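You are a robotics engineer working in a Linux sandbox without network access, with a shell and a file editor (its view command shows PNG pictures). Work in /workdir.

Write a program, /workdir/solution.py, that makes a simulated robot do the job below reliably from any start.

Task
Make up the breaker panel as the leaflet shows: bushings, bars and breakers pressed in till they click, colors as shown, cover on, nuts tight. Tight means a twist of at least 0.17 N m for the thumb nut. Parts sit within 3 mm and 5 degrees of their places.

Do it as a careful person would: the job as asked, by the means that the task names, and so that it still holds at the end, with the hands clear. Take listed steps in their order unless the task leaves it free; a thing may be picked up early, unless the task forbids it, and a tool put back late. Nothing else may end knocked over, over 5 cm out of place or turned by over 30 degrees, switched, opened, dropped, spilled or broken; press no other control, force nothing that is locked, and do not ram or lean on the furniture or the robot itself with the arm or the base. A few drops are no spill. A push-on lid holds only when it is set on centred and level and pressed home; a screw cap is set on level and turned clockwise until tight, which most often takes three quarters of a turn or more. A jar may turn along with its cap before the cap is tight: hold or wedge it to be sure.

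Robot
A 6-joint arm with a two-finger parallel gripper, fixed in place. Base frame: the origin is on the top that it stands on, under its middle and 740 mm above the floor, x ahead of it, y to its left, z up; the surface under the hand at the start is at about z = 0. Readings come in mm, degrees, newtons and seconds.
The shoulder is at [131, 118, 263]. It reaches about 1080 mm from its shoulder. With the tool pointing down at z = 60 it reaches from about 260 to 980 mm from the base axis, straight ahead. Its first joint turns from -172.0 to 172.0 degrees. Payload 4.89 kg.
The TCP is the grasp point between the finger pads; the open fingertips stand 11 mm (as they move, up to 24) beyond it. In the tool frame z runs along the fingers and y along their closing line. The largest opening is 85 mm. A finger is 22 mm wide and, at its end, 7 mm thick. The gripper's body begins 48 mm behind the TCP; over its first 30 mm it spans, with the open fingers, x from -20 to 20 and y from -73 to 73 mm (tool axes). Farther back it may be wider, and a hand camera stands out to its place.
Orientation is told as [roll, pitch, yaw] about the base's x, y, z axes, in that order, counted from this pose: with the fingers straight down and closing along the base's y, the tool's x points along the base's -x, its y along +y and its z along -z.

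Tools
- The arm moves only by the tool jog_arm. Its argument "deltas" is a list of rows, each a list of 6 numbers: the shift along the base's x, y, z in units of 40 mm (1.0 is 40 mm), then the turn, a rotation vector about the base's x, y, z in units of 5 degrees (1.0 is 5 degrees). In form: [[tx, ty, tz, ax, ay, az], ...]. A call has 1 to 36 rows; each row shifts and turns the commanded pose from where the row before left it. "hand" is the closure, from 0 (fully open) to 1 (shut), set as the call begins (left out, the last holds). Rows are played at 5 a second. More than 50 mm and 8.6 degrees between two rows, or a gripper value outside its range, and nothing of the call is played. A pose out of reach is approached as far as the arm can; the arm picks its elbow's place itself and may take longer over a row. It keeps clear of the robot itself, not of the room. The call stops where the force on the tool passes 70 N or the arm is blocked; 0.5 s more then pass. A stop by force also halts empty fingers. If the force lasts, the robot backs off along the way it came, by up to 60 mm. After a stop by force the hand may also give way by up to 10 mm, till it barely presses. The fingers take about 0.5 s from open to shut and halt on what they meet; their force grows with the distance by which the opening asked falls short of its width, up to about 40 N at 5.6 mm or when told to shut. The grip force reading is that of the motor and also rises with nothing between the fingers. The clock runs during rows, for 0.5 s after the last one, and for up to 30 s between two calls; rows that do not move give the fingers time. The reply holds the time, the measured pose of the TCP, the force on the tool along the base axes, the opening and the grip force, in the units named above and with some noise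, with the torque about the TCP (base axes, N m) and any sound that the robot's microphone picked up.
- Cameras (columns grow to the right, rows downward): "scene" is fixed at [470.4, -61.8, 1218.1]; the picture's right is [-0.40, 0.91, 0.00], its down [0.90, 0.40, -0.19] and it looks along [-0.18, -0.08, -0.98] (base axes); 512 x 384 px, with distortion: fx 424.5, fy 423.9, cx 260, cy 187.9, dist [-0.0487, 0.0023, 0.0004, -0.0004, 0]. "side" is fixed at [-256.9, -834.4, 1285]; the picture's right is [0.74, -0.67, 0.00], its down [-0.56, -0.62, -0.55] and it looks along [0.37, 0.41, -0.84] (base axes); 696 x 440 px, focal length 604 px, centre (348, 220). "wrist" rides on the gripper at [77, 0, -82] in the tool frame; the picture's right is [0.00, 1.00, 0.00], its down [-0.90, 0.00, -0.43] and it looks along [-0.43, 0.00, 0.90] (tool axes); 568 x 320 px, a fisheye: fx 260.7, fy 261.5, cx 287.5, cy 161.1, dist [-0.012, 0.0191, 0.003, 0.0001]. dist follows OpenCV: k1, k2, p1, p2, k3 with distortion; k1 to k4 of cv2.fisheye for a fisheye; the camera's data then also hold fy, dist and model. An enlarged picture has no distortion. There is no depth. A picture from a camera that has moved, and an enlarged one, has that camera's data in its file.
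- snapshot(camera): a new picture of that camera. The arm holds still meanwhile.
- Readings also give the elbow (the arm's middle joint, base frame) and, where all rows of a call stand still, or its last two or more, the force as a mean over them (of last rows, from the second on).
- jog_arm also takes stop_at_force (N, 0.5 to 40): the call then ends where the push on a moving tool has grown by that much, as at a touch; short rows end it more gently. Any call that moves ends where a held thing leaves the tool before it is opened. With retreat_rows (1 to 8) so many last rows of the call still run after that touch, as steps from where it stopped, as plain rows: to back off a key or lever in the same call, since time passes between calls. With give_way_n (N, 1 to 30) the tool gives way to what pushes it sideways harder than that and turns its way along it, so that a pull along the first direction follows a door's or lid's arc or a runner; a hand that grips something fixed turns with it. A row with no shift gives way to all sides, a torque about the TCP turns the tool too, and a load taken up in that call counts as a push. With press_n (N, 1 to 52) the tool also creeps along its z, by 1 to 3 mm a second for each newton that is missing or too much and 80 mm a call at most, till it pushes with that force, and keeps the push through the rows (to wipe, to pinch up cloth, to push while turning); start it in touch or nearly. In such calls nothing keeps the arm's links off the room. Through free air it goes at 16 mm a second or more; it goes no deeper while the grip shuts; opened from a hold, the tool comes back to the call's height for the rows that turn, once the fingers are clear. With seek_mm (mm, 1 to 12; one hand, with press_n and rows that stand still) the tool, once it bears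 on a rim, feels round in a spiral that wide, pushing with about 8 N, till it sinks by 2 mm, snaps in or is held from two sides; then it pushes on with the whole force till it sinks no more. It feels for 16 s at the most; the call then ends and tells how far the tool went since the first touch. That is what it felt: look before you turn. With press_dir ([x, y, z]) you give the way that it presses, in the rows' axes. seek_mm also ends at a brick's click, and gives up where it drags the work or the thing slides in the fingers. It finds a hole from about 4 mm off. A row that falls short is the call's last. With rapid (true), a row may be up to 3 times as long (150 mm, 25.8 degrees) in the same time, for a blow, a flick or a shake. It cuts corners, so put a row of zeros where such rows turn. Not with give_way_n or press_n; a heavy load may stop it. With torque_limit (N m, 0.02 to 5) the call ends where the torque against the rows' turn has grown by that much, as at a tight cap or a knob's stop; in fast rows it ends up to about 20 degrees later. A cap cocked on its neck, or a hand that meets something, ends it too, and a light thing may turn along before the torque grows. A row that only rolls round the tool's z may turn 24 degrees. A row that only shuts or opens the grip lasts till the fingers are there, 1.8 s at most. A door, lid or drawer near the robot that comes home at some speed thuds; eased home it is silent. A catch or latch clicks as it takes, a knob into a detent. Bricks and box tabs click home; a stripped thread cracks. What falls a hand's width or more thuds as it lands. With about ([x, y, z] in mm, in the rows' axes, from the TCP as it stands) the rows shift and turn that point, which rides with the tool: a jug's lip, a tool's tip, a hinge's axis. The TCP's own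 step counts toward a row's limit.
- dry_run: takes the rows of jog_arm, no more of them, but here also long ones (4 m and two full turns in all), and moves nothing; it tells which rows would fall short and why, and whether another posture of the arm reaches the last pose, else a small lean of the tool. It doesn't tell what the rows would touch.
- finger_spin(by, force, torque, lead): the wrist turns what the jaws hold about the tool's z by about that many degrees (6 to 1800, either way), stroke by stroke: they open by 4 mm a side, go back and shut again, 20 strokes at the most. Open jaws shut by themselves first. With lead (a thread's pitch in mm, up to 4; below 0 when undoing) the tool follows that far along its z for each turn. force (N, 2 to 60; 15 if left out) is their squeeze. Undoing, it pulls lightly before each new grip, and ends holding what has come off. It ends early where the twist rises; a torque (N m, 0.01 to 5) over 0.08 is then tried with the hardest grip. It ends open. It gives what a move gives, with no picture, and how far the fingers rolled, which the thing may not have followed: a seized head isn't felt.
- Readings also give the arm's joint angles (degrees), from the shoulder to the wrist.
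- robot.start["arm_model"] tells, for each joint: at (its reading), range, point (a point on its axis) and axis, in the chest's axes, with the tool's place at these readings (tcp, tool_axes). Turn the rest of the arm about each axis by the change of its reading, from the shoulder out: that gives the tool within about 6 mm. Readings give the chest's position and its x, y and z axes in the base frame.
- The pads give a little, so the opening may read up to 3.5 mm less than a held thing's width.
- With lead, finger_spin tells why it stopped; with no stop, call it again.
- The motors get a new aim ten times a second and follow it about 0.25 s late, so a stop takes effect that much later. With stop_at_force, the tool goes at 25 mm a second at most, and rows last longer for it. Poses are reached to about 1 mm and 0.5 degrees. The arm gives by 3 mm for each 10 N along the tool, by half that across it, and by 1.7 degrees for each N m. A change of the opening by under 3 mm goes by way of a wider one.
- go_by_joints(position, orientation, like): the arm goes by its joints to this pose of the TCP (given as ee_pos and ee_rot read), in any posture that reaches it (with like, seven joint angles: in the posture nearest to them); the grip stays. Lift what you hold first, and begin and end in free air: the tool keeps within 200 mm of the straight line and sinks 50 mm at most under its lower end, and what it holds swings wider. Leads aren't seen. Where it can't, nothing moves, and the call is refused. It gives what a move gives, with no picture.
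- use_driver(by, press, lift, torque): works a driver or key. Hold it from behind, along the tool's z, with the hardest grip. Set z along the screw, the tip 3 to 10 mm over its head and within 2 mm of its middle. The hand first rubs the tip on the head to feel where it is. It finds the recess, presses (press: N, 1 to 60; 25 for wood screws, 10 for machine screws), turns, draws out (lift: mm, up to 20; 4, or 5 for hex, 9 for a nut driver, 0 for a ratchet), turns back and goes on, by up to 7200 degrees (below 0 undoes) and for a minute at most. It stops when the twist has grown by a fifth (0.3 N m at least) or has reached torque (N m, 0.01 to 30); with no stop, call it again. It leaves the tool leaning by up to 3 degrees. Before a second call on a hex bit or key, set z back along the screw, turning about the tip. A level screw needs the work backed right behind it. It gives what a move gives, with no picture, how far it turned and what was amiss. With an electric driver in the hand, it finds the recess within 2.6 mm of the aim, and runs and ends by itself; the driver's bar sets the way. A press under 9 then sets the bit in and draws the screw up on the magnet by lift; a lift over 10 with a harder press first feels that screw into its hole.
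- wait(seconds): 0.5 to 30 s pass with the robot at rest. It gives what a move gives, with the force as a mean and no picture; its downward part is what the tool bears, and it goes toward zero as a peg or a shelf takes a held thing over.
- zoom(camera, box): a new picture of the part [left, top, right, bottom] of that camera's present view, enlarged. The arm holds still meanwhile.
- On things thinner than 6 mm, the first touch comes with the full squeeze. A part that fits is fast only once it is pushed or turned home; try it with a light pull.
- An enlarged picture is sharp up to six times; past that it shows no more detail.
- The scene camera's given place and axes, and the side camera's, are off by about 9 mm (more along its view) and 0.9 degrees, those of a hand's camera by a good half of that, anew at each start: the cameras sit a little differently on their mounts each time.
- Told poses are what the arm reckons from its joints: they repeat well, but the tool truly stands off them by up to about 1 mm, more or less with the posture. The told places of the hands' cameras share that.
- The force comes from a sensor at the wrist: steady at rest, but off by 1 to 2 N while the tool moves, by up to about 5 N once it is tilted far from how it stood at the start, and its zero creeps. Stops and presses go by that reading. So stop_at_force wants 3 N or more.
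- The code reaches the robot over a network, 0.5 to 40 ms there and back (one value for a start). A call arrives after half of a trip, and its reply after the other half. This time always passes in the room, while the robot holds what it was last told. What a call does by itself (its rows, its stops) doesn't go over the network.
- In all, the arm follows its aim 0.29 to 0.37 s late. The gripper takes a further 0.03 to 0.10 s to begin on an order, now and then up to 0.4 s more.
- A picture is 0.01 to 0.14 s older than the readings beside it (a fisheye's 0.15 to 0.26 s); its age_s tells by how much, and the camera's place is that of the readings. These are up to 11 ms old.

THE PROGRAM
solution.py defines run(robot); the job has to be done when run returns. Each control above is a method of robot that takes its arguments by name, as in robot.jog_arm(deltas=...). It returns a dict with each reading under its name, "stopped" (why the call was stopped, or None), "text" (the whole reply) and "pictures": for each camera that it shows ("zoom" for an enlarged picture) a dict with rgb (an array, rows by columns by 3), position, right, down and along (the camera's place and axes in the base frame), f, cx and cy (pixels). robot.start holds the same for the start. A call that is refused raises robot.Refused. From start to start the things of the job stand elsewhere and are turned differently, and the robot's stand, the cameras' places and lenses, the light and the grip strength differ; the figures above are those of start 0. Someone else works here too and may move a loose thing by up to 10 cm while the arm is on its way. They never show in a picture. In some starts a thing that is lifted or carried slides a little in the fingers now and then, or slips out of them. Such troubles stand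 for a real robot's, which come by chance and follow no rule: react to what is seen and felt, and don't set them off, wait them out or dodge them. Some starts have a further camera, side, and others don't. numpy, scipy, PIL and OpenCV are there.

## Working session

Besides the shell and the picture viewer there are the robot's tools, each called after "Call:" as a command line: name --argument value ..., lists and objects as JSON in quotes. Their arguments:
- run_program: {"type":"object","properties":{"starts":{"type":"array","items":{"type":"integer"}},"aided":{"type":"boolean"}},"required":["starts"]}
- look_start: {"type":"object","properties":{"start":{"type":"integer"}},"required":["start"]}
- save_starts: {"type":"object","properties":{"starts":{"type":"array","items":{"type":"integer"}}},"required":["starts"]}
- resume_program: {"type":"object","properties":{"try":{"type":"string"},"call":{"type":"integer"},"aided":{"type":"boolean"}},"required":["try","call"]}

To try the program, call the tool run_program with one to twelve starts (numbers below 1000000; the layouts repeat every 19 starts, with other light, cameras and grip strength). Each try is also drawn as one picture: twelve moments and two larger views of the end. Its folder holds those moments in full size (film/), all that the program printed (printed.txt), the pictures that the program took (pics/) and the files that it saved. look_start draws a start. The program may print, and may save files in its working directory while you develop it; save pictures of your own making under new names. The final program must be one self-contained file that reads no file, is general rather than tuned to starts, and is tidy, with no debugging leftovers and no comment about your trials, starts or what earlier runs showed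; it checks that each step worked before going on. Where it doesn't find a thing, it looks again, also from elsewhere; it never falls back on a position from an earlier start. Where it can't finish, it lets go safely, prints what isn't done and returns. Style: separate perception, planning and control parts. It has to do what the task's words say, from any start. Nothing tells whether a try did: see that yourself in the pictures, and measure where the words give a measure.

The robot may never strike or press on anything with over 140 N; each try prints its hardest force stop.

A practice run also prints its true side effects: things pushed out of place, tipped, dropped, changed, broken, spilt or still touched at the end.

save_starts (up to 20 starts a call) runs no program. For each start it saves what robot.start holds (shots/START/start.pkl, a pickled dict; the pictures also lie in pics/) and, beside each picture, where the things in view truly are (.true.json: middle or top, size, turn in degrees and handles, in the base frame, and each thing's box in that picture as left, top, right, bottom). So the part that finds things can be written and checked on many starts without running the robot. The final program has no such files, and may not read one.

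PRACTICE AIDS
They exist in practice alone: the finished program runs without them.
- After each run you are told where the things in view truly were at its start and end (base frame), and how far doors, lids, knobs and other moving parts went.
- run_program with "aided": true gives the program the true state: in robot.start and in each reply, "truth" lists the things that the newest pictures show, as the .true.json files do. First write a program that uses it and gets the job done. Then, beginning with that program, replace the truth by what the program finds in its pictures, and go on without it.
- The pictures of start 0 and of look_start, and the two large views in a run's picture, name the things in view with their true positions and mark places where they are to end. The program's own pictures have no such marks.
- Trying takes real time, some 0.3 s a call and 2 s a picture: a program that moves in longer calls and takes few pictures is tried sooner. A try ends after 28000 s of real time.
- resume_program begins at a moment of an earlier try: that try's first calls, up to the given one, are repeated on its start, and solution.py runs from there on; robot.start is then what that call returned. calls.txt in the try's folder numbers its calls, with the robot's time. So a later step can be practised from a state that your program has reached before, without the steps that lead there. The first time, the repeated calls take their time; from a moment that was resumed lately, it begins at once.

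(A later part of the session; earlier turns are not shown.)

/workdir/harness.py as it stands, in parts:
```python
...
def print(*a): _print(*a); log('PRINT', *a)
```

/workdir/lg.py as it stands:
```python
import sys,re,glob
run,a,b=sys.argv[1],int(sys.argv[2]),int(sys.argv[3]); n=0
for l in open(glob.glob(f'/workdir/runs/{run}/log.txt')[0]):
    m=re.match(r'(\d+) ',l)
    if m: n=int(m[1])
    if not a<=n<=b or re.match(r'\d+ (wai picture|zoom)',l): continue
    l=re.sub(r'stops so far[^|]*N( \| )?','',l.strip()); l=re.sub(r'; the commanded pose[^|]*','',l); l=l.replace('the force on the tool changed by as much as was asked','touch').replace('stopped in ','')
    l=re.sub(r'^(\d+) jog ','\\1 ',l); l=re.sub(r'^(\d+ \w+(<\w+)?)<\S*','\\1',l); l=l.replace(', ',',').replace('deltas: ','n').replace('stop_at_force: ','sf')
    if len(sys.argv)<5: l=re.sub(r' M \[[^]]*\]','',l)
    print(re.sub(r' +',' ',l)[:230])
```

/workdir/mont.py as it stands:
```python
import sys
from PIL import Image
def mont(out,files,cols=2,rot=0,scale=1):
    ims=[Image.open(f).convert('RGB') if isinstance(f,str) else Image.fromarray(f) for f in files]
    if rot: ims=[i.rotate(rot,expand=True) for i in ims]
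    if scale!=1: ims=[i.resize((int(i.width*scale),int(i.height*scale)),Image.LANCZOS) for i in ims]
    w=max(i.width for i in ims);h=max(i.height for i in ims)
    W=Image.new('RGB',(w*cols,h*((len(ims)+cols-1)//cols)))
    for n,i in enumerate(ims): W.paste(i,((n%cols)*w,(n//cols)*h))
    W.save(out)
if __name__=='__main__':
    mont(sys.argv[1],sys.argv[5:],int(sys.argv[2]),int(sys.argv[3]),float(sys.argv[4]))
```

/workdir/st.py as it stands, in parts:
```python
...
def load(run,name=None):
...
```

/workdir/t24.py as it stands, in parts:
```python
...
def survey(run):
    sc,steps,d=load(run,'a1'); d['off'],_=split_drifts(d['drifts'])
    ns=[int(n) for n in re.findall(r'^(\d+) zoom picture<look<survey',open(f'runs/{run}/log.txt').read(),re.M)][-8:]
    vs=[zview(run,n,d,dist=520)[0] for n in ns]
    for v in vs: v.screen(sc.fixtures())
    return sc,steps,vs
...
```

```bash
cd /workdir && python - <<'EOF'
import pickle
s=pickle.load(open('/workdir/shots/0/start.pkl','rb'))
print(s['arm_model']['range'])
EOF
for r in 39 44 47; do echo == $r; grep -n -E "PRINT|INDUCED|DRY|PLAN_|FIND_TUMBLED \(36" runs/030_start$r/log.txt | cut -c1-260 | head -16; done
```

```text
[[-170.0, 170.0], [-95.0, 112.0], [0.0, 0.0], [2.0, 164.0], [-66.0, 273.0], [-170.0, 170.0], [-175.0, 175.0]]
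== 39
98:INDUCED
101:PRINT neutral bar in its seat: (dropped)
138:   FIND_TUMBLED (36, array([ 218., -179.,   55.]), 'neutral bar [ 215.4 -183.9   46.2] up [-0.06  0.2   0.98] h -0 s 0.44') 10.4s
170:   FIND_TUMBLED (36, array([ 216., -182.,   35.]), 'neutral bar [ 215.3 -181.6   35.2] up [-0.01  0.24  0.97] h -3 s 0.48') 12.3s
198:   FIND_TUMBLED (36, array([ 205., -182.,   37.]), 'neutral bar [ 213.9 -177.7   58.8] up [-0.88  0.42  0.22] h -115 s 0.49') 15.6s
232:   FIND_TUMBLED (36, array([ 218., -189.,   44.]), 'neutral bar [ 213.4 -185.9   32.8] up [ 0.01 -0.02  1.  ] h 180 s 0.54') 23.3s
233:   PLAN_RELOCATION ('neutral bar [ 213.4 -185.9   32.8] up [ 0.01 -0.02  1.  ] h 180 s 0.54', None) 21.2s
234:   PLAN_DRAG ('[ 213.51 -186.11   67.9 ] [0. 0. 0.]', array([ 42.44, -42.41,   0.  ])) 2.1s
280:   FIND_TUMBLED (36, array([ 216., -199.,   54.]), 'neutral bar [ 216.1 -190.9   40.1] up [0.09 0.   1.  ] h 180 s 0.51') 9.4s
308:   FIND_TUMBLED (36, array([ 215., -193.,   44.]), 'neutral bar [ 216.2 -188.6   47.8] up [0.14 0.39 0.91] h -179 s 0.48') 11.2s
332:   FIND_TUMBLED (36, array([ 215., -219.,   59.]), 'neutral bar [ 205.7 -214.6   78.9] up [-0.99 -0.03  0.16] h 169 s 0.52') 10.8s
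333:   PLAN_RELOCATION ('neutral bar [ 205.7 -214.6   78.9] up [-0.99 -0.03  0.16] h 169 s 0.52', (np.float64(23.00000000000002), True, '[ 206.69 -200.98   90.02] [-11.9 -39.4 -81.6]', '[439.37  73.57  68.09] [   0.    48.1 -169.1]', array([-0., -1.,  0.]))) 1
337:371 DRY reaches<lower<grasp<pick<relocate<advance would fall short: row 3 (row 3: the arm would meet the robot's body; short by 35.0 mm and 0.0 degrees; no clear posture reaches the last pose from here; it does with the tool turned by [-2.0, 11.0, -10.0] d
338:PRINT neutral bar in its seat: the arm can't get down there
372:   FIND_TUMBLED (36, array([ 205., -221.,   77.]), 'neutral bar [ 205.6 -207.1   89.8] up [-0.99  0.01  0.14] h -174 s 0.50') 19.5s
404:   FIND_TUMBLED (36, array([ 196., -224.,   94.]), 'neutral bar [ 213.8 -186.4   34.2] up [-0.02  0.1   0.99] h 180 s 0.56') 25.9s
== 44
79:INDUCED
82:PRINT neutral bar in its seat: (dropped)
111:   FIND_TUMBLED (36, array([ 229., -247.,   34.]), 'neutral bar [ 227.7 -246.8   32.9] up [-1.    0.08 -0.06] h 124 s 0.86') 4.4s
112:   PLAN_RELOCATION ('neutral bar [ 227.7 -246.8   32.9] up [-1.    0.08 -0.06] h 124 s 0.86', None) 15.0s
113:   PLAN_DRAG ('[ 222.31 -245.34   65.51] [0. 0. 0.]', array([20.  ,  0.01,  0.  ])) 1.1s
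144:   FIND_TUMBLED (36, array([ 235., -247.,   36.]), 'neutral bar [ 239.3 -246.4   33.8] up [ 0.43 -0.01 -0.9 ] h -1 s 0.67') 17.1s
145:   PLAN_RELOCATION ('neutral bar [ 239.3 -246.4   33.8] up [ 0.43 -0.01 -0.9 ] h -1 s 0.67', None) 27.9s
146:   PLAN_DRAG ('[ 241.7  -246.52   71.29] [0. 0. 0.]', array([ 14.15, -14.14,   0.  ])) 0.8s
176:   FIND_TUMBLED (36, array([ 239., -246.,   33.]), 'neutral bar [ 238.9 -246.1   33.7] up [ 0.44 -0.01 -0.9 ] h -1 s 0.65') 15.6s
177:   PLAN_RELOCATION ('neutral bar [ 238.9 -246.1   33.7] up [ 0.44 -0.01 -0.9 ] h -1 s 0.65', None) 23.1s
178:   PLAN_DRAG ('[ 241.2  -246.19   71.11] [0. 0. 0.]', array([14.14, 14.15,  0.  ])) 0.7s
209:   FIND_TUMBLED (36, array([ 242., -239.,   31.]), 'neutral bar [ 242.2 -239.1   31.9] up [-0.02 -0.   -1.  ] h -0 s 0.73') 3.5s
210:   PLAN_RELOCATION ('neutral bar [ 242.2 -239.1   31.9] up [-0.02 -0.   -1.  ] h -0 s 0.73', (np.float64(15.799999999999976), False, '[ 246.01 -204.48   62.33] [ -9.3   0.  -90. ]', '[ 137.62 -392.64   42.65] [   0.    -0.2 -111.3]', array([ 0., -0., -1.])
246:   FIND_TUMBLED (36, array([ 127., -426.,   10.]), 'neutral bar [ 127.7 -426.2   11.9] up [-0.01  0.   -1.  ] h 158 s 0.80') 1.9s
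247:   PLAN_RELOCATION ('neutral bar [ 127.7 -426.2   11.9] up [-0.01  0.   -1.  ] h 158 s 0.80', (np.float64(15.799999999999976), False, '[ 132.58 -413.46   30.27] [-0.6 40.  68.1]', '[463.96 160.41  69.83] [ -0.  -49.8  52.9]', array([0., 1., 0.]))) 1.9s
249:269 DRY reaches<lower<grasp<pick<relocate<advance would fall short: row 3 (row 3: the arm would meet the robot's body; short by 19.0 mm and 0.0 degrees; no clear posture reaches the last pose from here; it does with the tool turned by [13.0, 4.0, -7.0] deg
== 47
80:PRINT neutral bar in its seat: no clear way for the arm
118:INDUCED
121:PRINT neutral bar in its seat: (dropped)
150:   FIND_TUMBLED (36, array([ 224., -125.,   36.]), 'neutral bar [ 224.6 -123.9   36. ] up [-0.03 -0.08  1.  ] h -1 s 0.86') 2.6s
151:   PLAN_RELOCATION ('neutral bar [ 224.6 -123.9   36. ] up [-0.03 -0.08  1.  ] h -1 s 0.86', (np.float64(9.599999999999977), True, '[ 232.1  -123.49   64.97] [-17.5   0.  -90.9]', '[448.36 248.95  42.07] [   0.     4.6 -147.3]', array([-0., -0.,  1.]))) 4.
238:INDUCED
241:PRINT ground bar in its seat: (dropped)
267:PRINT ground bar in its seat: the fingers missed the ground bar
332:PRINT The panel is made up.
```

```bash
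cd /workdir && python lg.py 030_start47 62 100 | head -30; ls runs/030_start39 | grep -v "^z" | head -30; sed -n 251,300p runs/030_start44/log.txt | grep -E "PRINT|DRY|PLAN_|FIND_TUMBLED \(36" | cut -c1-330
```

```text
63 travel {n10,hand: 0.01} t70 [441.5,-308.6,207.7] [0.1,-9.5,-1.6] F [-0.3,-0.6,0.4] w 85.1
FIND_PARTS (19,[0.7,0.76,0.77,0.78]) 15.4s
STEP 0 feeder bushing in hole 1
STEP 1 cable bushing in hole 2
STEP 2 cable bushing in hole 3
STEP 3 cable bushing in hole 4
STEP 4 cable bushing in hole 5
STEP 5 neutral bar in its seat
SAVED a1 at call 65 real 175
67 travel {n11} t90 [339.4,-191.0,250.6] [-0.1,-0.3,-59.2] F [0.4,-0.7,-0.6] w 85.1
68 go_ flip<flip<travel<pick<fit {} t95 [339.0,-190.3,251.5] [0.0,0.0,120.2] F [0.8,-0.6,-0.7] w 85.1
70 travel {n10,hand: 0.68} t98 [92.3,-378.8,130.1] [0.0,-0.1,82.7] F [0.3,-0.4,0.6] w 27.5
INSPECT neutral bar [ 92.4 -379.1 12. ] up [0. 0. 1.] h 173 s 0.79 0.2s
74 lower {n2} t100 [93.1,-378.6,130.0] [0.0,-0.1,82.7] F [-0.1,-0.1,0.4] w 27.5
75 touch {n24,sf7} t106 [93.3,-378.1,40.6] [0.0,-0.1,82.7] F [0.3,0.1,0.0] w 27.5
76 settle<lower {n1} t106 [93.3,-378.2,40.6] [0.0,-0.1,82.7] F [0.2,0.2,0.3] w 27.5
77 settle<lower {n1} t107 [92.3,-378.4,40.6] [0.0,-0.1,82.6] F [0.0,-0.1,0.4] w 27.5
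78 settle<lower {n1} t108 [92.5,-377.7,41.5] [-0.1,0.4,82.2] F [0.8,-0.7,-0.1] w 27.5
79 set_opening<grasp {n2,hand: 1.0} t109 [92.5,-377.7,41.4] [-0.1,0.4,82.2] F [0.23,-0.8,0.18] w 8.8
80 set_opening<grasp {n2,hand: 0.85} t111 [92.5,-377.7,41.4] [-0.1,0.4,82.2] F [0.27,-0.79,0.29] w 12.8
81 touch<grasp {n6,sf4} t112 [92.3,-378.0,36.5] [0.0,-0.1,82.7] F [0.7,-0.2,0.7] w 12.8 row 6: touch
82 set_opening<grasp {n2,hand: 1.0} t118 [92.3,-378.0,36.7] [0.0,-0.1,82.7] F [0.46,-0.32,0.71] w 9.2
FIND_IN_HAND ('neutral bar',[0.0,-0.2,1.1,-0.2,0.0,-0.2]) 0.2s
85 touch<carry {n9,sf20} t122 [92.4,-378.2,67.3] [0.0,0.0,82.7] F [-0.4,0.4,-0.7] w 8.8
PRINT neutral bar in its seat: no clear way for the arm
87 set_opening<let_go {n2,hand: 0.83} t137 [92.4,-378.1,67.1] [0.0,-0.1,82.7] F [0.02,0.11,0.08] w 14.4
88 touch<let_go {n17,sf12} t141 [92.5,-377.8,129.2] [0.0,-0.1,82.7] F [0.3,-0.6,-0.4] w 14.4
SAVED a2 at call 88 real 286
90 travel {n12} t144 [338.9,-190.9,250.8] [0.0,-0.1,120.4] F [0.4,-1.1,-0.3] w 14.4
91 go_ flip<flip<travel<look<views_of {} t150 [338.4,-190.5,251.6] [0.1,-0.2,-59.5] F [0.0,-0.5,-0.1] w 14.4
calls.txt
film
film.png
fish.pkl
log.txt
pics
printed.txt
solution.py
state_a1.pkl
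state_a10.pkl
state_a2.pkl
state_a3.pkl
state_a4.pkl
state_a5.pkl
state_a6.pkl
state_a7.pkl
state_a8.pkl
state_a9.pkl
   FIND_TUMBLED (36, array([ 127., -426.,   10.]), 'neutral bar [ 127.6 -426.3   11.4] up [ 0.01 -0.   -1.  ] h -22 s 0.81') 1.9s
   PLAN_RELOCATION ('neutral bar [ 127.6 -426.3   11.4] up [ 0.01 -0.   -1.  ] h -22 s 0.81', (np.float64(15.799999999999976), False, '[ 122.52 -438.9    29.75] [   0.5   40.  -111.2]', '[463.9  160.34  69.72] [ -0.  -50.2  52.9]', array([-0.,  1.,  0.]))) 1.8s
PRINT neutral bar in its seat: the neutral bar slipped out of the fingers
```

```bash
cd /workdir && cat src/c_perception.py | sed -n 300,570p
```

```text
    def motion(six):
        return frame @ nudge(six) @ local

    counts = (spans / grain_step).astype(int)
    shifts = lattice(*(np.arange(-n, n + 1) * step for n, step in zip(counts[:3], grain_step[:3])))
    turns = lattice(*(np.arange(-n, n + 1) * step for n, step in zip(counts[3:], grain_step[3:])))
    scores = np.zeros((len(turns), len(shifts)))
    for view in views:
        points, tangents = visible_outline(view, shape, guess)
        for row, spin in enumerate(turns if len(points) else []):
            move = motion(np.r_[0, 0, 0, spin])
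            turned = apply(move, points)
            x, y = view.normals(turned, tangents @ move[:3, :3].T).T
            grain = view.sample(view.grain(), view.project(turned + (shifts @ frame[:3, :3].T)[:, None]))
            scores[row] += grain[..., 0] @ (x * x - y * y) + grain[..., 1] @ (2 * x * y)
    row, column = np.unravel_index(scores.argmax(), scores.shape)
    six = np.r_[shifts[column], turns[row]] * (scores.max() > 0)
    return settle_outline(views, shape, guess, frame, spans, six)


def settle_outline(views, shape, guess, frame, spans, six, reaches=(2.0, 1.4, 1.0, 0.8, 0.8)):
    """The fine part of fitting an outline: from a first shift and turn on, it is drawn to edges within ever less reach."""
    local, free, agreement = inverse(frame), np.flatnonzero(spans), 0.0

    def motion(trial):
        return frame @ nudge(trial) @ local

    for reach in reaches:
        slopes, misses, agreeing = [np.diag(0.5 / spans[free])], [0.5 * six[free] / spans[free]], []
        for view in views:
            points, tangents = visible_outline(view, shape, motion(six) @ guess)
            if len(points) < 8:
                continue
            pixels, normals, trust = view.edges(points, tangents, reach)
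            unmoved = apply(inverse(motion(six)), points)

            def miss(trial):
                return ((view.project(apply(motion(trial), unmoved)) - pixels) * normals).sum(1) / view.pixels_per_mm

            now = miss(six)
            weight = trust / np.hypot(1, now / (0.3 * reach))
            slopes.append(np.array([(miss(six + 1e-3 * np.eye(6)[k]) - now) / 1e-3 * weight for k in free]).T)
            misses.append(now * weight)
            agreeing.append(trust * (np.abs(now) < max(0.6, 1 / view.pixels_per_mm)))
        if not agreeing:
            return guess, 0.0
        six[free] -= np.linalg.lstsq(np.vstack(slopes), np.concatenate(misses), rcond=None)[0]
        agreement = float(np.concatenate(agreeing).mean())
    return motion(six) @ guess, agreement


def clearest(views, point):
    """The views, those first that look at a point most nearly from above."""
    return sorted(views, key=lambda view: -view.sample(view.weights(), view.project(point[None, None]))[0, 0])


def likeness(view, shape, pose):
    """How well a shape's patches match a view, from 0 to 1."""
    return float(np.prod([view.sample(view.look(look), view.project(apply(pose, points))[None]).mean() / 255
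                          for look, points in shape.patches]))


def refit(view, kind, guess):
    """The part that lies near a guess on a level surface, scored by its outline and its looks."""
    spans = (5, 14 if kind.family == "bar" else 5, 0, 0, 0, 0 if kind.period == 0 else min(8, 400 / kind.radius))
    pose, agreement = fit_outline([view], kind.shape, guess, guess, spans)
    if 0.35 < agreement < 0.75:
        pose, agreement = fit_outline([view], kind.shape, pose, pose, spans)
    return Part(kind, pose, agreement * likeness(view, kind.shape, pose) ** 0.25)


def find_parts(views, wanted, surface, middle, reach, known=()):
    """The parts that lie within reach of a point: of each wanted kind at most as many as are listed, none on a known one."""
    plan, candidates = Plan(views, middle, reach, float(np.clip(reach / 100, 1.5, 2.5))), []
    for kind in dict.fromkeys(wanted):
        headings = kind.headings(min(7.5, 400 / kind.radius))
        sectors = np.array_split(headings, 4 if kind.period == 360 else 1)
        found = [hit for sector in sectors for hit in plan.search(kind.shape, surface, sector, wanted.count(kind) + 3)]
        least = max(0.02, 0.2 * max(score for score, _ in found))
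        candidates += [refit(view, kind, pose) for score, pose in found if score > least
                       for view in clearest(views, pose[:3, 3] + 15 * UP)[:2] if view.sees(apply(pose, kind.corners)).mean() > 0.5]
    parts, wanted = [], list(wanted)
    for part in sorted(candidates, key=lambda candidate: -candidate.score):
        if part.score > 0.4 and part.kind in wanted and not any(part.overlaps(other) for other in [*parts, *known]):
            wanted.remove(part.kind)
            parts.append(part)
    return parts


def refit_freely(views, kind, guess):
    """The part that lies near a guess in any attitude, scored by its outline and its coats."""
    frame = guess @ shift(*kind.bounds.mean(0))
    spans = np.array([9, 9, 9, 20, 20, 20 * bool(kind.period)], float)
    reaches = np.r_[np.geomspace(max(6.0, kind.size / 12), 1.4, 6), 1.0]
    pose, agreement = settle_outline(views, kind.shape, guess, frame, spans, np.zeros(6), reaches)
    shares = {}
    for view in views:
        for look, points in kind.shape.skin(apply(inverse(pose), view.eye)):
            points = apply(pose, points)
            values = view.sample(view.look(look), view.project(points)[None])[0] / 255
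            shares.setdefault(look, []).extend(values[view.sees(points)])
    coats = [(sum(values) + 1) / (len(values) + 2) for values in shares.values()]
    length = np.mean([len(visible_outline(view, kind.shape, pose)[0]) for view in views])
    return Part(kind, pose, agreement * np.prod(coats) ** 0.25 * (length / kind.usual_outline) ** 0.4)


def distinct(kind, poses, count):
    """The first so many of some poses that differ clearly from each other."""
    probes, chosen = kind.corners[:8] if kind.period else np.array([[0, 0, 0], [0, 0, kind.bounds[1, 2]]]), []
    for pose in poses:
        if len(chosen) < count and all(np.abs(apply(pose - other, probes)).max() > 0.3 * kind.size for other in chosen):
            chosen.append(pose)
    return chosen


def variants(part):
    """Poses that a part could be mistaken for: turned over about its body's middle, and shifted or turned a little."""
    kind = part.kind
    middle = shift(*(kind.shape.boxes[0] if kind.shape.boxes else kind.bounds).mean(0))
    flips = [nudge(np.r_[0, 0, 0, spin]) for spin in Rotation.create_group("O").as_rotvec(degrees=True)]
    steps = [nudge(sign * six) for six in np.diag([7, 7, 7] + [600 / kind.size] * 3) for sign in (-1, 1)]
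    extent = np.abs(apply(inverse(middle), kind.corners)).max(0)
    flips = [flip for flip in flips if np.all(np.abs(flip[:3, :3]) @ extent < 2 * extent) and kind is not COVER]
    return [part.pose @ middle @ move @ inverse(middle) for move in flips + steps]


def best_of(parts):
    return max(parts, key=lambda part: part.score)


def find_tumbled(views, scene, kind, middle, reach, guesses):
    """The likeliest part of a kind in any attitude: near one of some guesses, or else within reach of a point."""
    def best_near(poses):
        parts = [refit_freely(views, kind, pose) for pose in poses]
        return best_of([replace(part, score=part.score * scene.plausibility(part)) for part in parts])

    def improved(best):
        for _ in range(4):
            best, before = best_of([best, best_near(variants(best))]), best
            if best.score < before.score + 0.02:
                break
        return best

    found = [best_near(guesses)] if guesses else []
    if found and found[0].score > 0.35:
        found = [improved(found[0])]
    if not found or found[0].score < 0.68:
        hits = Volume(views, np.r_[middle[:2], scene.table[2, 3]], reach, kind).search()[:1500]
        found.append(improved(best_near(distinct(kind, [pose for _, pose in hits], 40))))
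    return best_of(found)


def levelled(part, table):
    """The part set exactly upright on the table if it nearly is; else as it is."""
    if tilt(part.pose) > 6 or abs(part.pose[2, 3] - table[2, 3]) > max(3.0, part.kind.radius / 25):
        return part
    return Part(part.kind, shift(*part.middle[:2]) @ table @ turn("z", heading(part.pose)) @ shift(*-part.kind.bounds.mean(0)[:2]), part.score)


def find_in_hand(view, kind, tool, guess):
    """A held part's pose in the tool's frame; None if the view doesn't show it near the guess.

    A bar looks much the same when it is shifted along itself, so at first it is only taken to have slid downward.
    """
    pads = tool @ shift(z=fingertip_reach(kind.grip_width) - 4) @ turn("y", np.degrees(np.arctan2(-tool[2, 0], -tool[2, 2])))
    swing, twist = min(6.0, 200 / kind.radius), 0.9 * bool(kind.period)
    pose, agreement = fit_outline([view], kind.shape, tool @ guess, pads, (3 * (kind.family != "bar"), 0.9, 3, 0.9, swing, twist))
    if agreement < 0.65:
        farther = fit_outline([view], kind.shape, tool @ guess, pads, (9, 0.9, 9, 0.9, 4 * swing, twist))
        pose, agreement = farther if farther[1] > agreement + 0.08 else (pose, agreement)
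    return inverse(tool) @ pose if agreement > 0.45 else None


def find_panel(views):
    """A rough pose of the panel and its score, from the one view that shows it best."""
    found = []
    for view in views:
        foot = view.eye - view.pose[:3, 2] * view.eye[2] / view.pose[2, 2]
        found += Plan([view], foot, 300, 3).search(PANEL, np.eye(4), np.arange(0, 360, 3))
    return max(found, key=lambda candidate: candidate[0])


def digit_pixels(view, guess):
    """Pairs of a slot's index and the pixel of its number's centre of ink."""
    headings = heading(guess) + np.arange(-6, 6.1, 1.5)
    _, match = Plan([view], guess[:3, 3], 36, 2).search(PANEL, shift(z=guess[2, 3]), headings)[0]
    slipped = [match @ shift(y=slots * SLOT_PITCH) for slots in (-1, 0, 1)]
    pose = max(slipped, key=lambda one: fit_outline([view], PANEL_FLOOR, one, one, (4, 3, 9, 0, 0, 1))[1])
    window = lattice(np.arange(-8, 8.1, 0.25), np.arange(-9, 9.1, 0.25), 0)
    whiteness, found = (view.rgb / view.lens.white).min(2).astype(np.float32), []
    for index, digit in enumerate(DIGITS):
        centre = apply(pose, digit)
        for _ in range(3):
            points = centre + window @ pose[:3, :3].T
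            level = view.sample(whiteness, view.project(points))
            ground, top = np.percentile(level, [40, 97])
            ink = ramp(level, ground + 0.25 * (top - ground), top + 1e-3) + 1e-6
            centre = ink @ points / ink.sum()
        if view.sees(points[::50]).all() and top > 1.8 * ground and 10 < ink.sum() / 16 < 70:
            found.append((index, view.project(centre)))
    return found


def calibrate(views, lens, guess):
    """Fit the camera's mount and the panel's pose to the slot numbers. Returns the pose, or None if they disagree."""
    sightings = [(view, *pair) for view in views for pair in digit_pixels(view, guess)]
    if len(sightings) < 33:
        return None

    def panel_pose(values):
        return guess @ nudge(np.r_[values[6:9], 0, 0, values[9]])

    def misses(values):
        lens.mount, digits = nudge(values[:6]), apply(panel_pose(values), DIGITS)
        return np.concatenate([(view.project(digits[index]) - pixel) / view.pixels_per_mm for view, index, pixel in sightings])

    values = least_squares(misses, np.zeros(10), loss="cauchy", f_scale=2.0).x
    values = least_squares(misses, values, loss="cauchy", f_scale=0.25).x
    return panel_pose(values) if np.percentile(np.abs(misses(values)), 75) < 0.4 else None


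def fit_leaflet(view, guess, spans):
    return fit_outline([view], LEAFLET, guess, shift(*apply(guess, LEAFLET_VIEW_MIDDLE)), spans)


def find_leaflet(views, panel):
    """The score and the pose of the leaflet, which faces the panel from beyond it."""
    found = []
    for view in views:
        plan = Plan([view], apply(panel, [280, 0, 0]), 240, 4)
        score, pose = plan.search(LEAFLET, shift(z=panel[2, 3]) @ LEAFLET_LEAN, heading(panel) + np.arange(-35, 35.1, 2.5))[0]
        if view.sees(apply(pose, LEAFLET.points)).mean() > 0.9:
            pose, agreement = fit_leaflet(view, pose, (8, 8, 0, 0, 0, 4))
            found.append((agreement * score ** 0.5, pose))
    return max(found, key=lambda candidate: candidate[0], default=(0.0, None))


def read_leaflet(view, guess):
    """The leaflet's pose and the breakers that its picture from above shows, from slot 1 on; None if unclear."""
    pose, agreement = fit_leaflet(view, guess, (10, 10, 0, 0, 0, 4))
    pose, agreement = fit_leaflet(view, pose, (0.9, 0.9, 0.9, 0, 0, 0.5))
    window = lattice(np.linspace(-1.5, 1.5, 5), np.linspace(-1.8, 1.8, 5), 0)

    def colour_at(point):
        return np.median(view.sample(view.rgb, view.project(apply(pose, point + window))), axis=0).astype(float)

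    paper = colour_at(LEAFLET_VIEW_MIDDLE + [0, 62, 0])
    colours = []
    for point in LEAFLET_SLOTS:
        red, green, blue = shade = colour_at(point) / paper
        if np.ptp(shade) < 0.3 * shade.max() + 0.03:
            colours.append("white" if shade.max() > 0.55 else "slate")
        elif red == shade.max():
            colours.append("yellow" if green > 0.55 * red else "red")
        else:
            colours.append("blue" if blue > green else "green")
    order = []
    while colours:
        kind = BREAKERS[colours[0]]
        if agreement < 0.5 or colours[:kind.slots] != [colours[0]] * kind.slots:
            return None
        order.append(kind)
        del colours[:kind.slots]
    return pose, order


def find_nut(views, seat):
    """How far a nut on its stud stands from its seat, along the base axes; None if there is none."""
    guess = raised(seat, 3)
    pose, agreement = fit_outline(views, NUT.shape, guess, guess, (3, 3, 6, 0, 0, 0))
    return pose[:3, 3] - seat[:3, 3] if agreement > 0.55 else None
```

```bash
cd /workdir && for r in 45 50 43 42; do echo == $r; grep -E "PRINT|INDUCED|DRY|PLAN_" runs/030_start$r/log.txt | sed -E 's/np.float64//; s/ +/ /g' | cut -c1-215 | head -22; done
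```

```text
== 45
PRINT neutral bar in its seat: the fingers missed the neutral bar
INDUCED
PRINT neutral bar in its seat: (dropped)
 PLAN_RELOCATION ('neutral bar [232.7 -80.7 38.7] up [ 0.98 -0.19 -0.02] h -112 s 0.90', ((23.00000000000002), False, '[249.02 -64.68 65.36] [18.3 19.1 67.5]', '[ 169.92 -552.65 82.87] [ -0. -59.2 -78.7]', array([-0
 PLAN_RELOCATION ('neutral bar [ 169.3 -575.3 54.9] up [ 0. 1. -0.] h -78 s 0.64', ((9.599999999999977), True, '[ 145.53 -580.28 49.58] [ 0.1 60. -168.1]', '[ 125.76 -455.27 36.34] [ -0. -30. -81.8]', array([-0., -0
297 DRY reaches<retreat<travel<pick<relocate<advance would fall short: row 1 (row 1: joint 4 at its end (1 is at the shoulder); short by 62.0 mm and 0.0 degrees; another posture of the arm reaches the last pose)
 PLAN_RETREATS (11, '[ 372.74 -224.28 260.46] [ 0.1 0.2 120.7]') 0.0s
INDUCED
PRINT ground bar in its seat: (dropped)
 PLAN_RELOCATION ('ground bar [ 207.9 -277.9 47. ] up [0.31 0.04 0.95] h -3 s 0.59', None) 28.9s
 PLAN_DRAG ('[ 214.72 -278.39 84.36] [ 0. 10. -179.9]', array([42.33, 42.52, 0. ])) 3.4s
 PLAN_RELOCATION ('ground bar [ 204.7 -276.8 35.8] up [ 0.42 -0.03 0.91] h 1 s 0.67', None) 33.6s
 PLAN_DRAG None 4.9s
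PRINT ground bar in its seat: the ground bar can't be got hold of
 PLAN_RELOCATION ('ground bar [ 204.7 -276.6 35.4] up [ 0.42 -0.03 0.91] h 1 s 0.68', None) 24.6s
 PLAN_DRAG None 4.8s
PRINT ground bar in its seat: the ground bar can't be got hold of
 PLAN_RELOCATION ('ground bar [ 204.8 -276.7 34.7] up [-0.35 0.03 0.94] h -179 s 0.65', None) 21.9s
 PLAN_DRAG None 4.5s
PRINT ground bar in its seat: the ground bar can't be got hold of
 PLAN_RELOCATION ('ground bar [ 205. -276.6 35.4] up [ 0.35 -0.02 0.94] h 1 s 0.66', None) 24.9s
 PLAN_DRAG None 5.1s
== 50
INDUCED
PRINT neutral bar in its seat: (dropped)
 PLAN_RELOCATION ('neutral bar [ 221. -132.5 33.6] up [ 1. -0.07 -0.04] h 115 s 0.93', None) 12.6s
 PLAN_DRAG ('[ 225.98 -132.7 65.96] [ 0. 0. -0.]', array([ 11.88, -11.88, 0. ])) 0.9s
 PLAN_RELOCATION ('neutral bar [ 225.3 -140.8 33.5] up [-1. 0.08 -0.05] h -60 s 0.89', None) 15.7s
 PLAN_DRAG ('[ 230.43 -141.65 65.98] [ 0. 0. -0.]', array([ 7., -0., -0.])) 1.3s
 PLAN_RELOCATION ('neutral bar [ 225.9 -140.1 33.7] up [-1. 0.08 -0.05] h -67 s 0.92', None) 16.5s
 PLAN_DRAG ('[ 231.06 -141.18 66.13] [ 0. 0. -0.]', array([5.94, 5.94, 0. ])) 1.5s
 PLAN_RELOCATION ('neutral bar [ 228.1 -135.7 33.2] up [-1. 0.07 -0.06] h -62 s 0.90', None) 13.9s
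 PLAN_DRAG ('[ 233.08 -137.16 65.7 ] [ 0. 0. -0.]', array([ -0. , -17.5, 0. ])) 0.9s
 PLAN_RELOCATION ('neutral bar [ 225. -150.2 34.3] up [-0.99 0.09 -0.06] h -67 s 0.87', None) 11.0s
 PLAN_DRAG None 0.8s
PRINT neutral bar in its seat: the neutral bar can't be got hold of
 PLAN_RELOCATION ('neutral bar [ 224.8 -150.2 33.5] up [-1. 0.09 -0.02] h -85 s 0.88', None) 11.0s
 PLAN_DRAG ('[ 229.85 -151.06 65.75] [ 0. 0. -0.]', array([20. , -0.01, -0. ])) 0.7s
 PLAN_RELOCATION ('neutral bar [ 222.5 -148.5 34.2] up [-1. 0.09 -0.02] h -89 s 0.92', None) 14.7s
 PLAN_DRAG ('[ 227.53 -149.41 66.39] [ 0. 0. -0.]', array([ 4.95, -4.95, 0. ])) 1.4s
 PLAN_RELOCATION ('neutral bar [ 224.7 -151.7 33.9] up [ 1. -0.09 -0.03] h 100 s 0.90', None) 16.3s
 PLAN_DRAG ('[ 229.84 -153.21 66.27] [ 0. 0. -0.]', array([14.15, 14.14, 0. ])) 1.3s
 PLAN_RELOCATION ('neutral bar [ 227.3 -141.7 33.9] up [ 1. -0.08 -0.04] h 105 s 0.93', None) 17.2s
 PLAN_DRAG ('[ 232.39 -143.43 66.34] [ 0. 0. -0.]', array([ -0.01, -23.8 , 0. ])) 1.4s
 PLAN_RELOCATION ('neutral bar [ 223.2 -161.6 35.1] up [-0.99 0.1 -0.08] h -60 s 0.83', None) 18.5s
== 43
INDUCED
PRINT neutral bar in its seat: (dropped)
 PLAN_RELOCATION ('neutral bar [ 249.7 -257.4 62.9] up [0.04 0.22 0.97] h -180 s 0.54', ((15.799999999999976), False, '[ 250.4 -254.76 78.83] [ 2.6 10. 91. ]', '[ 149.81 -449.05 28.02] [ 0. -2.6 -78.7]', array([ 0.,
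PRINT neutral bar in its seat: the fingers missed the neutral bar
 PLAN_RELOCATION ('neutral bar [ 478.5 -284.4 31.6] up [-0.27 0. 0.96] h -175 s 0.54', ((9.599999999999977), False, '[ 478.05 -332.4 59.88] [-7.9 0. 95.1]', '[ 140.61 -403.06 40.44] [ -0. -0.2 -78.7]', array([-0., -
PRINT neutral bar in its seat: the fingers missed the neutral bar
 PLAN_RELOCATION ('neutral bar [ 531.1 -273.9 99. ] up [-0.73 0.64 0.23] h 71 s 0.57', ((23.00000000000002), False, '[ 520.94 -241.39 152.69] [-13.6 -9.7 88.6]', '[418.35 280.59 116.16] [ -0. -58.8 69.4]', array([0.
PRINT neutral bar in its seat: the fingers missed the neutral bar
 PLAN_RELOCATION ('neutral bar [ 531.1 -303. 93.9] up [-0.98 -0.12 -0.18] h 39 s 0.55', None) 11.9s
 PLAN_DRAG None 6.4s
PRINT neutral bar in its seat: the neutral bar can't be got hold of
 PLAN_RELOCATION ('neutral bar [ 532.3 -303.6 88.9] up [-0.98 -0.07 -0.17] h 27 s 0.51', None) 8.6s
 PLAN_DRAG None 4.7s
PRINT neutral bar in its seat: the neutral bar can't be got hold of
 PLAN_RELOCATION ('neutral bar [ 527.7 -297.6 107.3] up [ 0.92 0.34 -0.18] h -111 s 0.61', ((23.00000000000002), False, '[ 517.09 -266.49 144.48] [ 10.8 -9.8 -86.4]', '[ 154.17 -473.9 99.22] [ -0. 59.5 -78.7]', arra
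PRINT neutral bar in its seat: the fingers missed the neutral bar
 PLAN_RELOCATION ('neutral bar [ 531.2 -283.6 100.3] up [ 0.73 0.6 -0.32] h -116 s 0.56', ((23.00000000000002), False, '[ 518.3 -261.99 141.67] [ 18.9 9.5 -91.4]', '[ 153.51 -470.61 99.56] [ -0. 60.6 -78.7]', array(
PRINT neutral bar in its seat: the fingers missed the neutral bar
 PLAN_RELOCATION ('neutral bar [ 531.9 -280.8 99.1] up [ 0.55 0.77 -0.32] h -108 s 0.56', ((23.00000000000002), False, '[ 517.92 -260.93 143.23] [-18.6 0. 85.3]', '[ 154.5 -438.56 104.81] [ 0. -35.8 -108.7]', array(
PRINT neutral bar in its seat: the fingers missed the neutral bar
PRINT stopped: DEV TIME LIMIT
PRINT Not done: neutral bar in its seat; ground bar in its seat; main breaker in slot 1; red breaker in slot 3; yellow breaker in slot 5; blue breaker in slot 6; white breaker in slot 7; yellow breaker in slot 8; gr
== 42
 PLAN_RELOCATION ('neutral bar [ 66.3 -376.6 12. ] up [0. 0. 1.] h -4 s 0.48', ((9.599999999999977), False, '[ 65.59 -387.14 36.24] [ 0. 30. -93.7]', '[ 101.05 -410.55 36.24] [ 0. 30. -84.3]', array([0., 0., 1.]))) 
INDUCED
PRINT neutral bar in its seat: (dropped)
 PLAN_RELOCATION ('neutral bar [ 84.6 -376.8 7.7] up [ 1. -0. -0.02] h 13 s 0.91', ((23.00000000000002), False, '[ 89.3 -387.82 28.46] [ 1.3 -30. 107.8]', '[ 111.64 -417.23 68.03] [ -0. 60.1 -54.3]', array([0., 1., 
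 PLAN_RELOCATION ('ground bar [ 149.9 -554.5 28. ] up [-0.07 0.01 1. ] h -151 s 0.66', ((15.799999999999976), False, '[ 148.9 -555.15 45.62] [ -3.9 0. 118.9]', '[ 99.98 -399.82 29.68] [ 0. -0.5 -84.3]', array([0., 0
PRINT neutral bar in its seat: the fingers missed the ground bar
 PLAN_RELOCATION ('ground bar [ 152.9 -545.7 27.9] up [-0.09 0.02 1. ] h -149 s 0.67', ((15.799999999999976), False, '[ 151.66 -546.51 43.99] [ -5.1 0. 120.7]', '[ 99.97 -399.66 28.18] [ 0. -0.9 -84.3]', array([-0.,
PRINT neutral bar in its seat: the fingers missed the ground bar
 PLAN_RELOCATION ('ground bar [ 158.3 -542.4 18.3] up [-0.02 0.12 0.99] h 29 s 0.55', ((9.599999999999977), False, '[ 151.56 -528.86 48.76] [ 1.4 0. 119.1]', '[ 101.85 -418.54 40.42] [ 0. 6.8 -84.3]', array([ 0., -0
PRINT neutral bar in its seat: the fingers missed the ground bar
 PLAN_RELOCATION ('ground bar [ 156.6 -549.8 28.1] up [-0.09 0.01 1. ] h -149 s 0.65', ((15.799999999999976), False, '[ 155.26 -550.58 45.7 ] [ -5.1 0. 120.5]', '[ 99.98 -399.85 29.68] [ -0. -0.4 -84.3]', array([ 0.
PRINT neutral bar in its seat: the fingers missed the ground bar
 PLAN_RELOCATION ('ground bar [ 162.5 -546.2 26.6] up [ 0.1 -0.01 0.99] h 33 s 0.61', ((15.799999999999976), False, '[ 160.95 -547.2 44.19] [ 5.9 0. -57.3]', '[ 100.02 -400.21 29.68] [ 0. 0.5 -84.3]', array([ 0., -0
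PRINT neutral bar in its seat: the fingers missed the ground bar
PRINT stopped: DEV TIME LIMIT
PRINT Not done: neutral bar in its seat; ground bar in its seat; main breaker in slot 1; red breaker in slot 3; yellow breaker in slot 5; blue breaker in slot 6; white breaker in slot 7; yellow breaker in slot 8; gr
```

```bash
cd /workdir && grep -v -E "^[0-9]+ (wai|jog travel|jog settle)" runs/030_start42/log.txt | sed -E 's/np.float64//; s/ +/ /g; s/picture<look<//' | cut -c1-175 | sed -n '/INDUCED/,$p' | head -95; cat runs/030_start42/printed.txt | head -20; cat pv.py
```

```text
INDUCED
78 jog set_opening<travel<carry {deltas: 2, hand: 1.0} t114 [102.3, -408.9, 145.5] [-0.1, 30.0, -84.1] F [-0.4, 1.06, 1.96] M [-0.28, -0.02, -0.07] w 0.0 
PRINT neutral bar in its seat: (dropped)
79 jog set_opening<let_go<free_hand<attempt {deltas: 2, hand: 0.93} t115 [102.3, -408.9, 145.5] [-0.1, 30.0, -84.1] F [-0.39, 1.04, 1.97] M [-0.24, -0.02, -0.06] w 5.9 
80 jog touch<let_go<free_hand<attempt {deltas: 7, stop_at_force: 12} t117 [101.7, -409.6, 165.7] [-0.1, 30.0, -84.1] F [0.1, 1.0, 1.7] M [-0.22, 0.05, -0.04] w 5.9 
SAVED a2 at call 80 real 240
84 zoom views_of<search_around<account_for<advance [153, 27, 419, 293]
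88 zoom views_of<search_around<account_for<advance [155, 27, 421, 293]
92 zoom views_of<search_around<account_for<advance [152, 27, 418, 293]
96 zoom views_of<search_around<account_for<advance [156, 27, 421, 293]
 FIND_PARTS ['neutral bar [ 90.7 -373.3 12. ] up [0. 0. 1.] h 19 s 0.56'] 1.1s
 FIND_TUMBLED (150.0, array([ 100., -399., 30.]), 'neutral bar [ 85.2 -376.4 8.4] up [1. 0. 0.07] h -164 s 0.81') 11.3s
100 zoom views_of<look_closely<search_around<account_for [183, 58, 390, 265]
104 zoom views_of<look_closely<search_around<account_for [184, 57, 391, 265]
108 zoom views_of<look_closely<search_around<account_for [183, 56, 391, 263]
 FIND_TUMBLED (36, array([ 85., -376., 8.]), 'neutral bar [ 84.6 -376.8 7.7] up [ 1. -0. -0.02] h 13 s 0.91') 5.5s
 PLAN_RELOCATION ('neutral bar [ 84.6 -376.8 7.7] up [ 1. -0. -0.02] h 13 s 0.91', ((23.00000000000002), False, '[ 89.3 -387.82 28.46] [ 1.3 -30. 107.8]', '[ 111.64 -417.23 68
112 jog lower<grasp {deltas: 2} t176 [91.3, -386.9, 121.3] [1.3, -29.9, 107.6] F [-0.3, 0.6, 2.1] M [-0.21, -0.05, -0.03] w 37.2 
113 jog touch<<genexpr><lower<grasp {deltas: 25, stop_at_force: 7} t182 [88.9, -386.0, 27.9] [1.3, -29.9, 108.1] F [0.1, 1.1, 2.3] M [-0.29, 0.01, 0.0] w 37.2 
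116 jog set_opening<grasp<pick<relocate {deltas: 2, hand: 1.0} t185 [90.1, -387.0, 27.9] [1.3, -30.0, 107.6] F [-0.13, 0.91, 2.1] M [-0.24, -0.03, -0.05] w 22.0 
117 jog touch<carry<put_down<relocate {deltas: 9, stop_at_force: 20} t187 [90.1, -386.5, 58.2] [1.3, -29.9, 107.6] F [0.0, 0.9, 1.2] M [-0.21, 0.01, -0.02] w 22.0 
120 jog touch<set_down<put_down<relocate {deltas: 25, stop_at_force: 6} t200 [112.8, -416.5, 81.5] [0.0, 60.0, -54.4] F [1.0, 1.9, 4.4] M [-0.6, -0.2, 0.19] w 22.0 
121 jog touch<set_down<put_down<relocate {deltas: 34, stop_at_force: 4} t204 [112.7, -416.5, 67.6] [0.0, 60.1, -54.4] F [1.2, 2.1, 5.0] M [-0.57, -0.15, 0.24] w 22.0 stopped i
122 jog ease<let_go<set_down<put_down {deltas: 1} t205 [112.8, -416.6, 69.2] [0.0, 60.0, -54.4] F [1.1, 2.2, 4.1] M [-0.58, -0.16, 0.22] w 22.0 
123 jog set_opening<let_go<set_down<put_down {deltas: 2, hand: 0.58} t206 [112.8, -416.6, 69.2] [0.0, 60.0, -54.4] F [1.25, 2.37, 4.29] M [-0.56, -0.11, 0.28] w 36.0 
124 jog touch<let_go<set_down<put_down {deltas: 16, stop_at_force: 12} t210 [112.8, -416.4, 125.8] [0.0, 60.0, -54.4] F [1.2, 2.2, 4.0] M [-0.53, -0.1, 0.21] w 36.0 
SAVED a3 at call 124 real 405
128 zoom views_of<search_around<account_for<advance [154, 27, 419, 293]
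132 zoom views_of<search_around<account_for<advance [154, 28, 420, 294]
136 zoom views_of<search_around<account_for<advance [155, 28, 421, 294]
140 zoom views_of<search_around<account_for<advance [155, 28, 421, 293]
 FIND_PARTS [] 0.7s
 FIND_TUMBLED (150.0, array([ 100., -400., 30.]), 'neutral bar [ 100.2 -402.3 54.7] up [-0. 1. 0.01] h -54 s 0.56') 11.0s
144 zoom views_of<look_closely<search_around<account_for [183, 58, 390, 265]
148 zoom views_of<look_closely<search_around<account_for [183, 56, 391, 263]
152 zoom views_of<look_closely<search_around<account_for [183, 57, 391, 264]
 FIND_TUMBLED (36, array([ 100., -402., 55.]), 'neutral bar [ 100.2 -402.2 55. ] up [-0.01 1. 0.01] h -51 s 0.50') 9.9s
156 zoom views_of<search_around<account_for<advance [154, 28, 419, 294]
160 zoom views_of<search_around<account_for<advance [155, 27, 420, 293]
164 zoom views_of<search_around<account_for<advance [154, 29, 420, 295]
168 zoom views_of<search_around<account_for<advance [154, 27, 420, 293]
 FIND_PARTS [] 0.6s
 FIND_TUMBLED (150.0, array([ 200., -500., 30.]), 'neutral bar [ 141.4 -551.7 14.7] up [ 0.98 0.03 -0.21] h 37 s 0.62') 10.1s
172 zoom views_of<look_closely<search_around<account_for [183, 56, 390, 263]
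176 zoom views_of<look_closely<search_around<account_for [184, 56, 391, 264]
180 zoom views_of<look_closely<search_around<account_for [183, 58, 390, 266]
 FIND_TUMBLED (36, array([ 141., -552., 15.]), 'neutral bar [ 147.3 -548.7 11.9] up [ 0. -0.01 1. ] h -151 s 0.76') 19.2s
 FIND_PARTS [] 0.5s
 FIND_TUMBLED (150.0, array([ 200., -500., 30.]), 'ground bar [ 149.4 -548.3 11.3] up [ 0.05 -0.01 1. ] h 29 s 0.36') 10.0s
184 zoom views_of<look_closely<search_around<account_for [183, 57, 391, 264]
188 zoom views_of<look_closely<search_around<account_for [184, 55, 392, 263]
192 zoom views_of<look_closely<search_around<account_for [183, 58, 390, 265]
 FIND_TUMBLED (36, array([ 149., -548., 11.]), 'ground bar [ 146.8 -547.5 17. ] up [ 0.1 -0.08 0.99] h -151 s 0.39') 13.8s
196 zoom views_of<search_around<account_for<advance [155, 29, 421, 295]
200 zoom views_of<search_around<account_for<advance [154, 27, 420, 293]
204 zoom views_of<search_around<account_for<advance [154, 28, 419, 293]
208 zoom views_of<search_around<account_for<advance [154, 27, 420, 293]
 FIND_PARTS [] 0.7s
 FIND_TUMBLED (150.0, array([ 0., -500., 30.]), 'ground bar [ 147.8 -547.4 13.8] up [0.19 0.02 0.98] h 29 s 0.40') 14.1s
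212 zoom views_of<look_closely<search_around<account_for [183, 57, 390, 264]
216 zoom views_of<look_closely<search_around<account_for [183, 57, 391, 265]
220 zoom views_of<look_closely<search_around<account_for [184, 58, 391, 265]
 FIND_TUMBLED (36, array([ 148., -547., 14.]), 'ground bar [ 146.9 -548.5 13.2] up [-0.02 -0.02 1. ] h -151 s 0.42') 13.9s
224 zoom views_of<search_around<account_for<advance [154, 29, 420, 295]
228 zoom views_of<search_around<account_for<advance [153, 26, 419, 292]
232 zoom views_of<search_around<account_for<advance [154, 27, 420, 293]
236 zoom views_of<search_around<account_for<advance [155, 27, 421, 293]
 FIND_PARTS [] 0.4s
 FIND_TUMBLED (150.0, array([ 200., -300., 30.]), 'ground bar [ 206.9 -270. 91.2] up [-0.11 0.13 0.99] h 178 s 0.23') 7.4s
240 zoom views_of<search_around<account_for<advance [153, 28, 419, 294]
244 zoom views_of<search_around<account_for<advance [154, 28, 419, 293]
248 zoom views_of<search_around<account_for<advance [155, 28, 420, 294]
252 zoom views_of<search_around<account_for<advance [154, 28, 420, 294]
 FIND_PARTS [] 0.4s
 FIND_TUMBLED (150.0, array([ 0., -300., 30.]), 'ground bar [ 96.1 -371.1 39.4] up [0.09 0.46 0.88] h 178 s 0.17') 9.2s
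256 zoom views_of<search_around<account_for<advance [154, 28, 420, 294]
260 zoom views_of<search_around<account_for<advance [154, 28, 420, 294]
264 zoom views_of<search_around<account_for<advance [154, 28, 420, 294]
268 zoom views_of<search_around<account_for<advance [154, 27, 420, 293]
 FIND_PARTS [] 0.3s
 FIND_TUMBLED (150.0, array([ 294., -276., 30.]), 'ground bar [ 233.8 -246.1 38.2] up [0.22 0.17 0.96] h -9 s 0.22') 7.0s
272 zoom views_of<search_around<account_for<advance [154, 27, 420, 293]
276 zoom views_of<search_around<account_for<advance [154, 28, 419, 294]
280 zoom views_of<search_around<account_for<advance [154, 27, 420, 293]
284 zoom views_of<search_around<account_for<advance [154, 27, 420, 293]
 FIND_PARTS [] 0.5s
 FIND_TUMBLED (150.0, array([ 200., -700., 30.]), 'ground bar [ 151.9 -557.2 26.4] up [0.06 0.09 0.99] h 29 s 0.58') 7.9s
288 zoom views_of<look_closely<search_around<account_for [183, 58, 390, 265]
292 zoom views_of<look_closely<search_around<account_for [183, 57, 390, 264]
296 zoom views_of<look_closely<search_around<account_for [183, 58, 390, 265]
 FIND_TUMBLED (36, array([ 152., -557., 26.]), 'ground bar [ 149.9 -554.5 28. ] up [-0.07 0.01 1. ] h -151 s 0.66') 10.8s
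 PLAN_RELOCATION ('ground bar [ 149.9 -554.5 28. ] up [-0.07 0.01 1. ] h -151 s 0.66', ((15.799999999999976), False, '[ 148.9 -555.15 45.62] [ -3.9 0. 118.9]', '[ 99.98 -399.8
300 jog lower<grasp {deltas: 1} t566 [147.2, -555.7, 135.6] [-3.8, -0.1, 118.7] F [-0.81, -0.18, -0.63] M [0.01, -0.1, 0.0] w 29.4 
301 jog touch<<genexpr><lower<grasp {deltas: 14, stop_at_force: 7} t570 [147.1, -555.9, 86.3] [-3.8, -0.1, 118.7] F [-0.8, 0.0, -0.1] M [-0.03, -0.13, 0.02] w 29.1 
302 jog touch<<genexpr><lower<grasp {deltas: 12, stop_at_force: 7} t573 [149.0, -554.6, 45.6] [-3.8, -0.1, 119.1] F [-0.4, -0.2, 0.3] M [0.01, -0.05, 0.02] w 29.1 
neutral bar in its seat: (dropped)
neutral bar in its seat: the fingers missed the ground bar
neutral bar in its seat: the fingers missed the ground bar
stopped: DEV TIME LIMIT
Not done: neutral bar in its seat; ground bar in its seat; main breaker in slot 1; red breaker in slot 3; yellow breaker in slot 5; blue breaker in sl
import sys,glob,cv2,numpy as np
from off import L
from mont import mont
ims=[]
for a in sys.argv[2:]:
    r,n=a.split(':'); p=L(r if '_' in r else '028_start'+r,f'z{int(n):04d}'); im=cv2.resize(p['rgb'],(420,420),interpolation=cv2.INTER_AREA).copy(); cv2.putText(im,a,(3,14),0,.5,(255,255,0),1); ims.append(im)
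mont('o.png',ims,int(sys.argv[1]))
```

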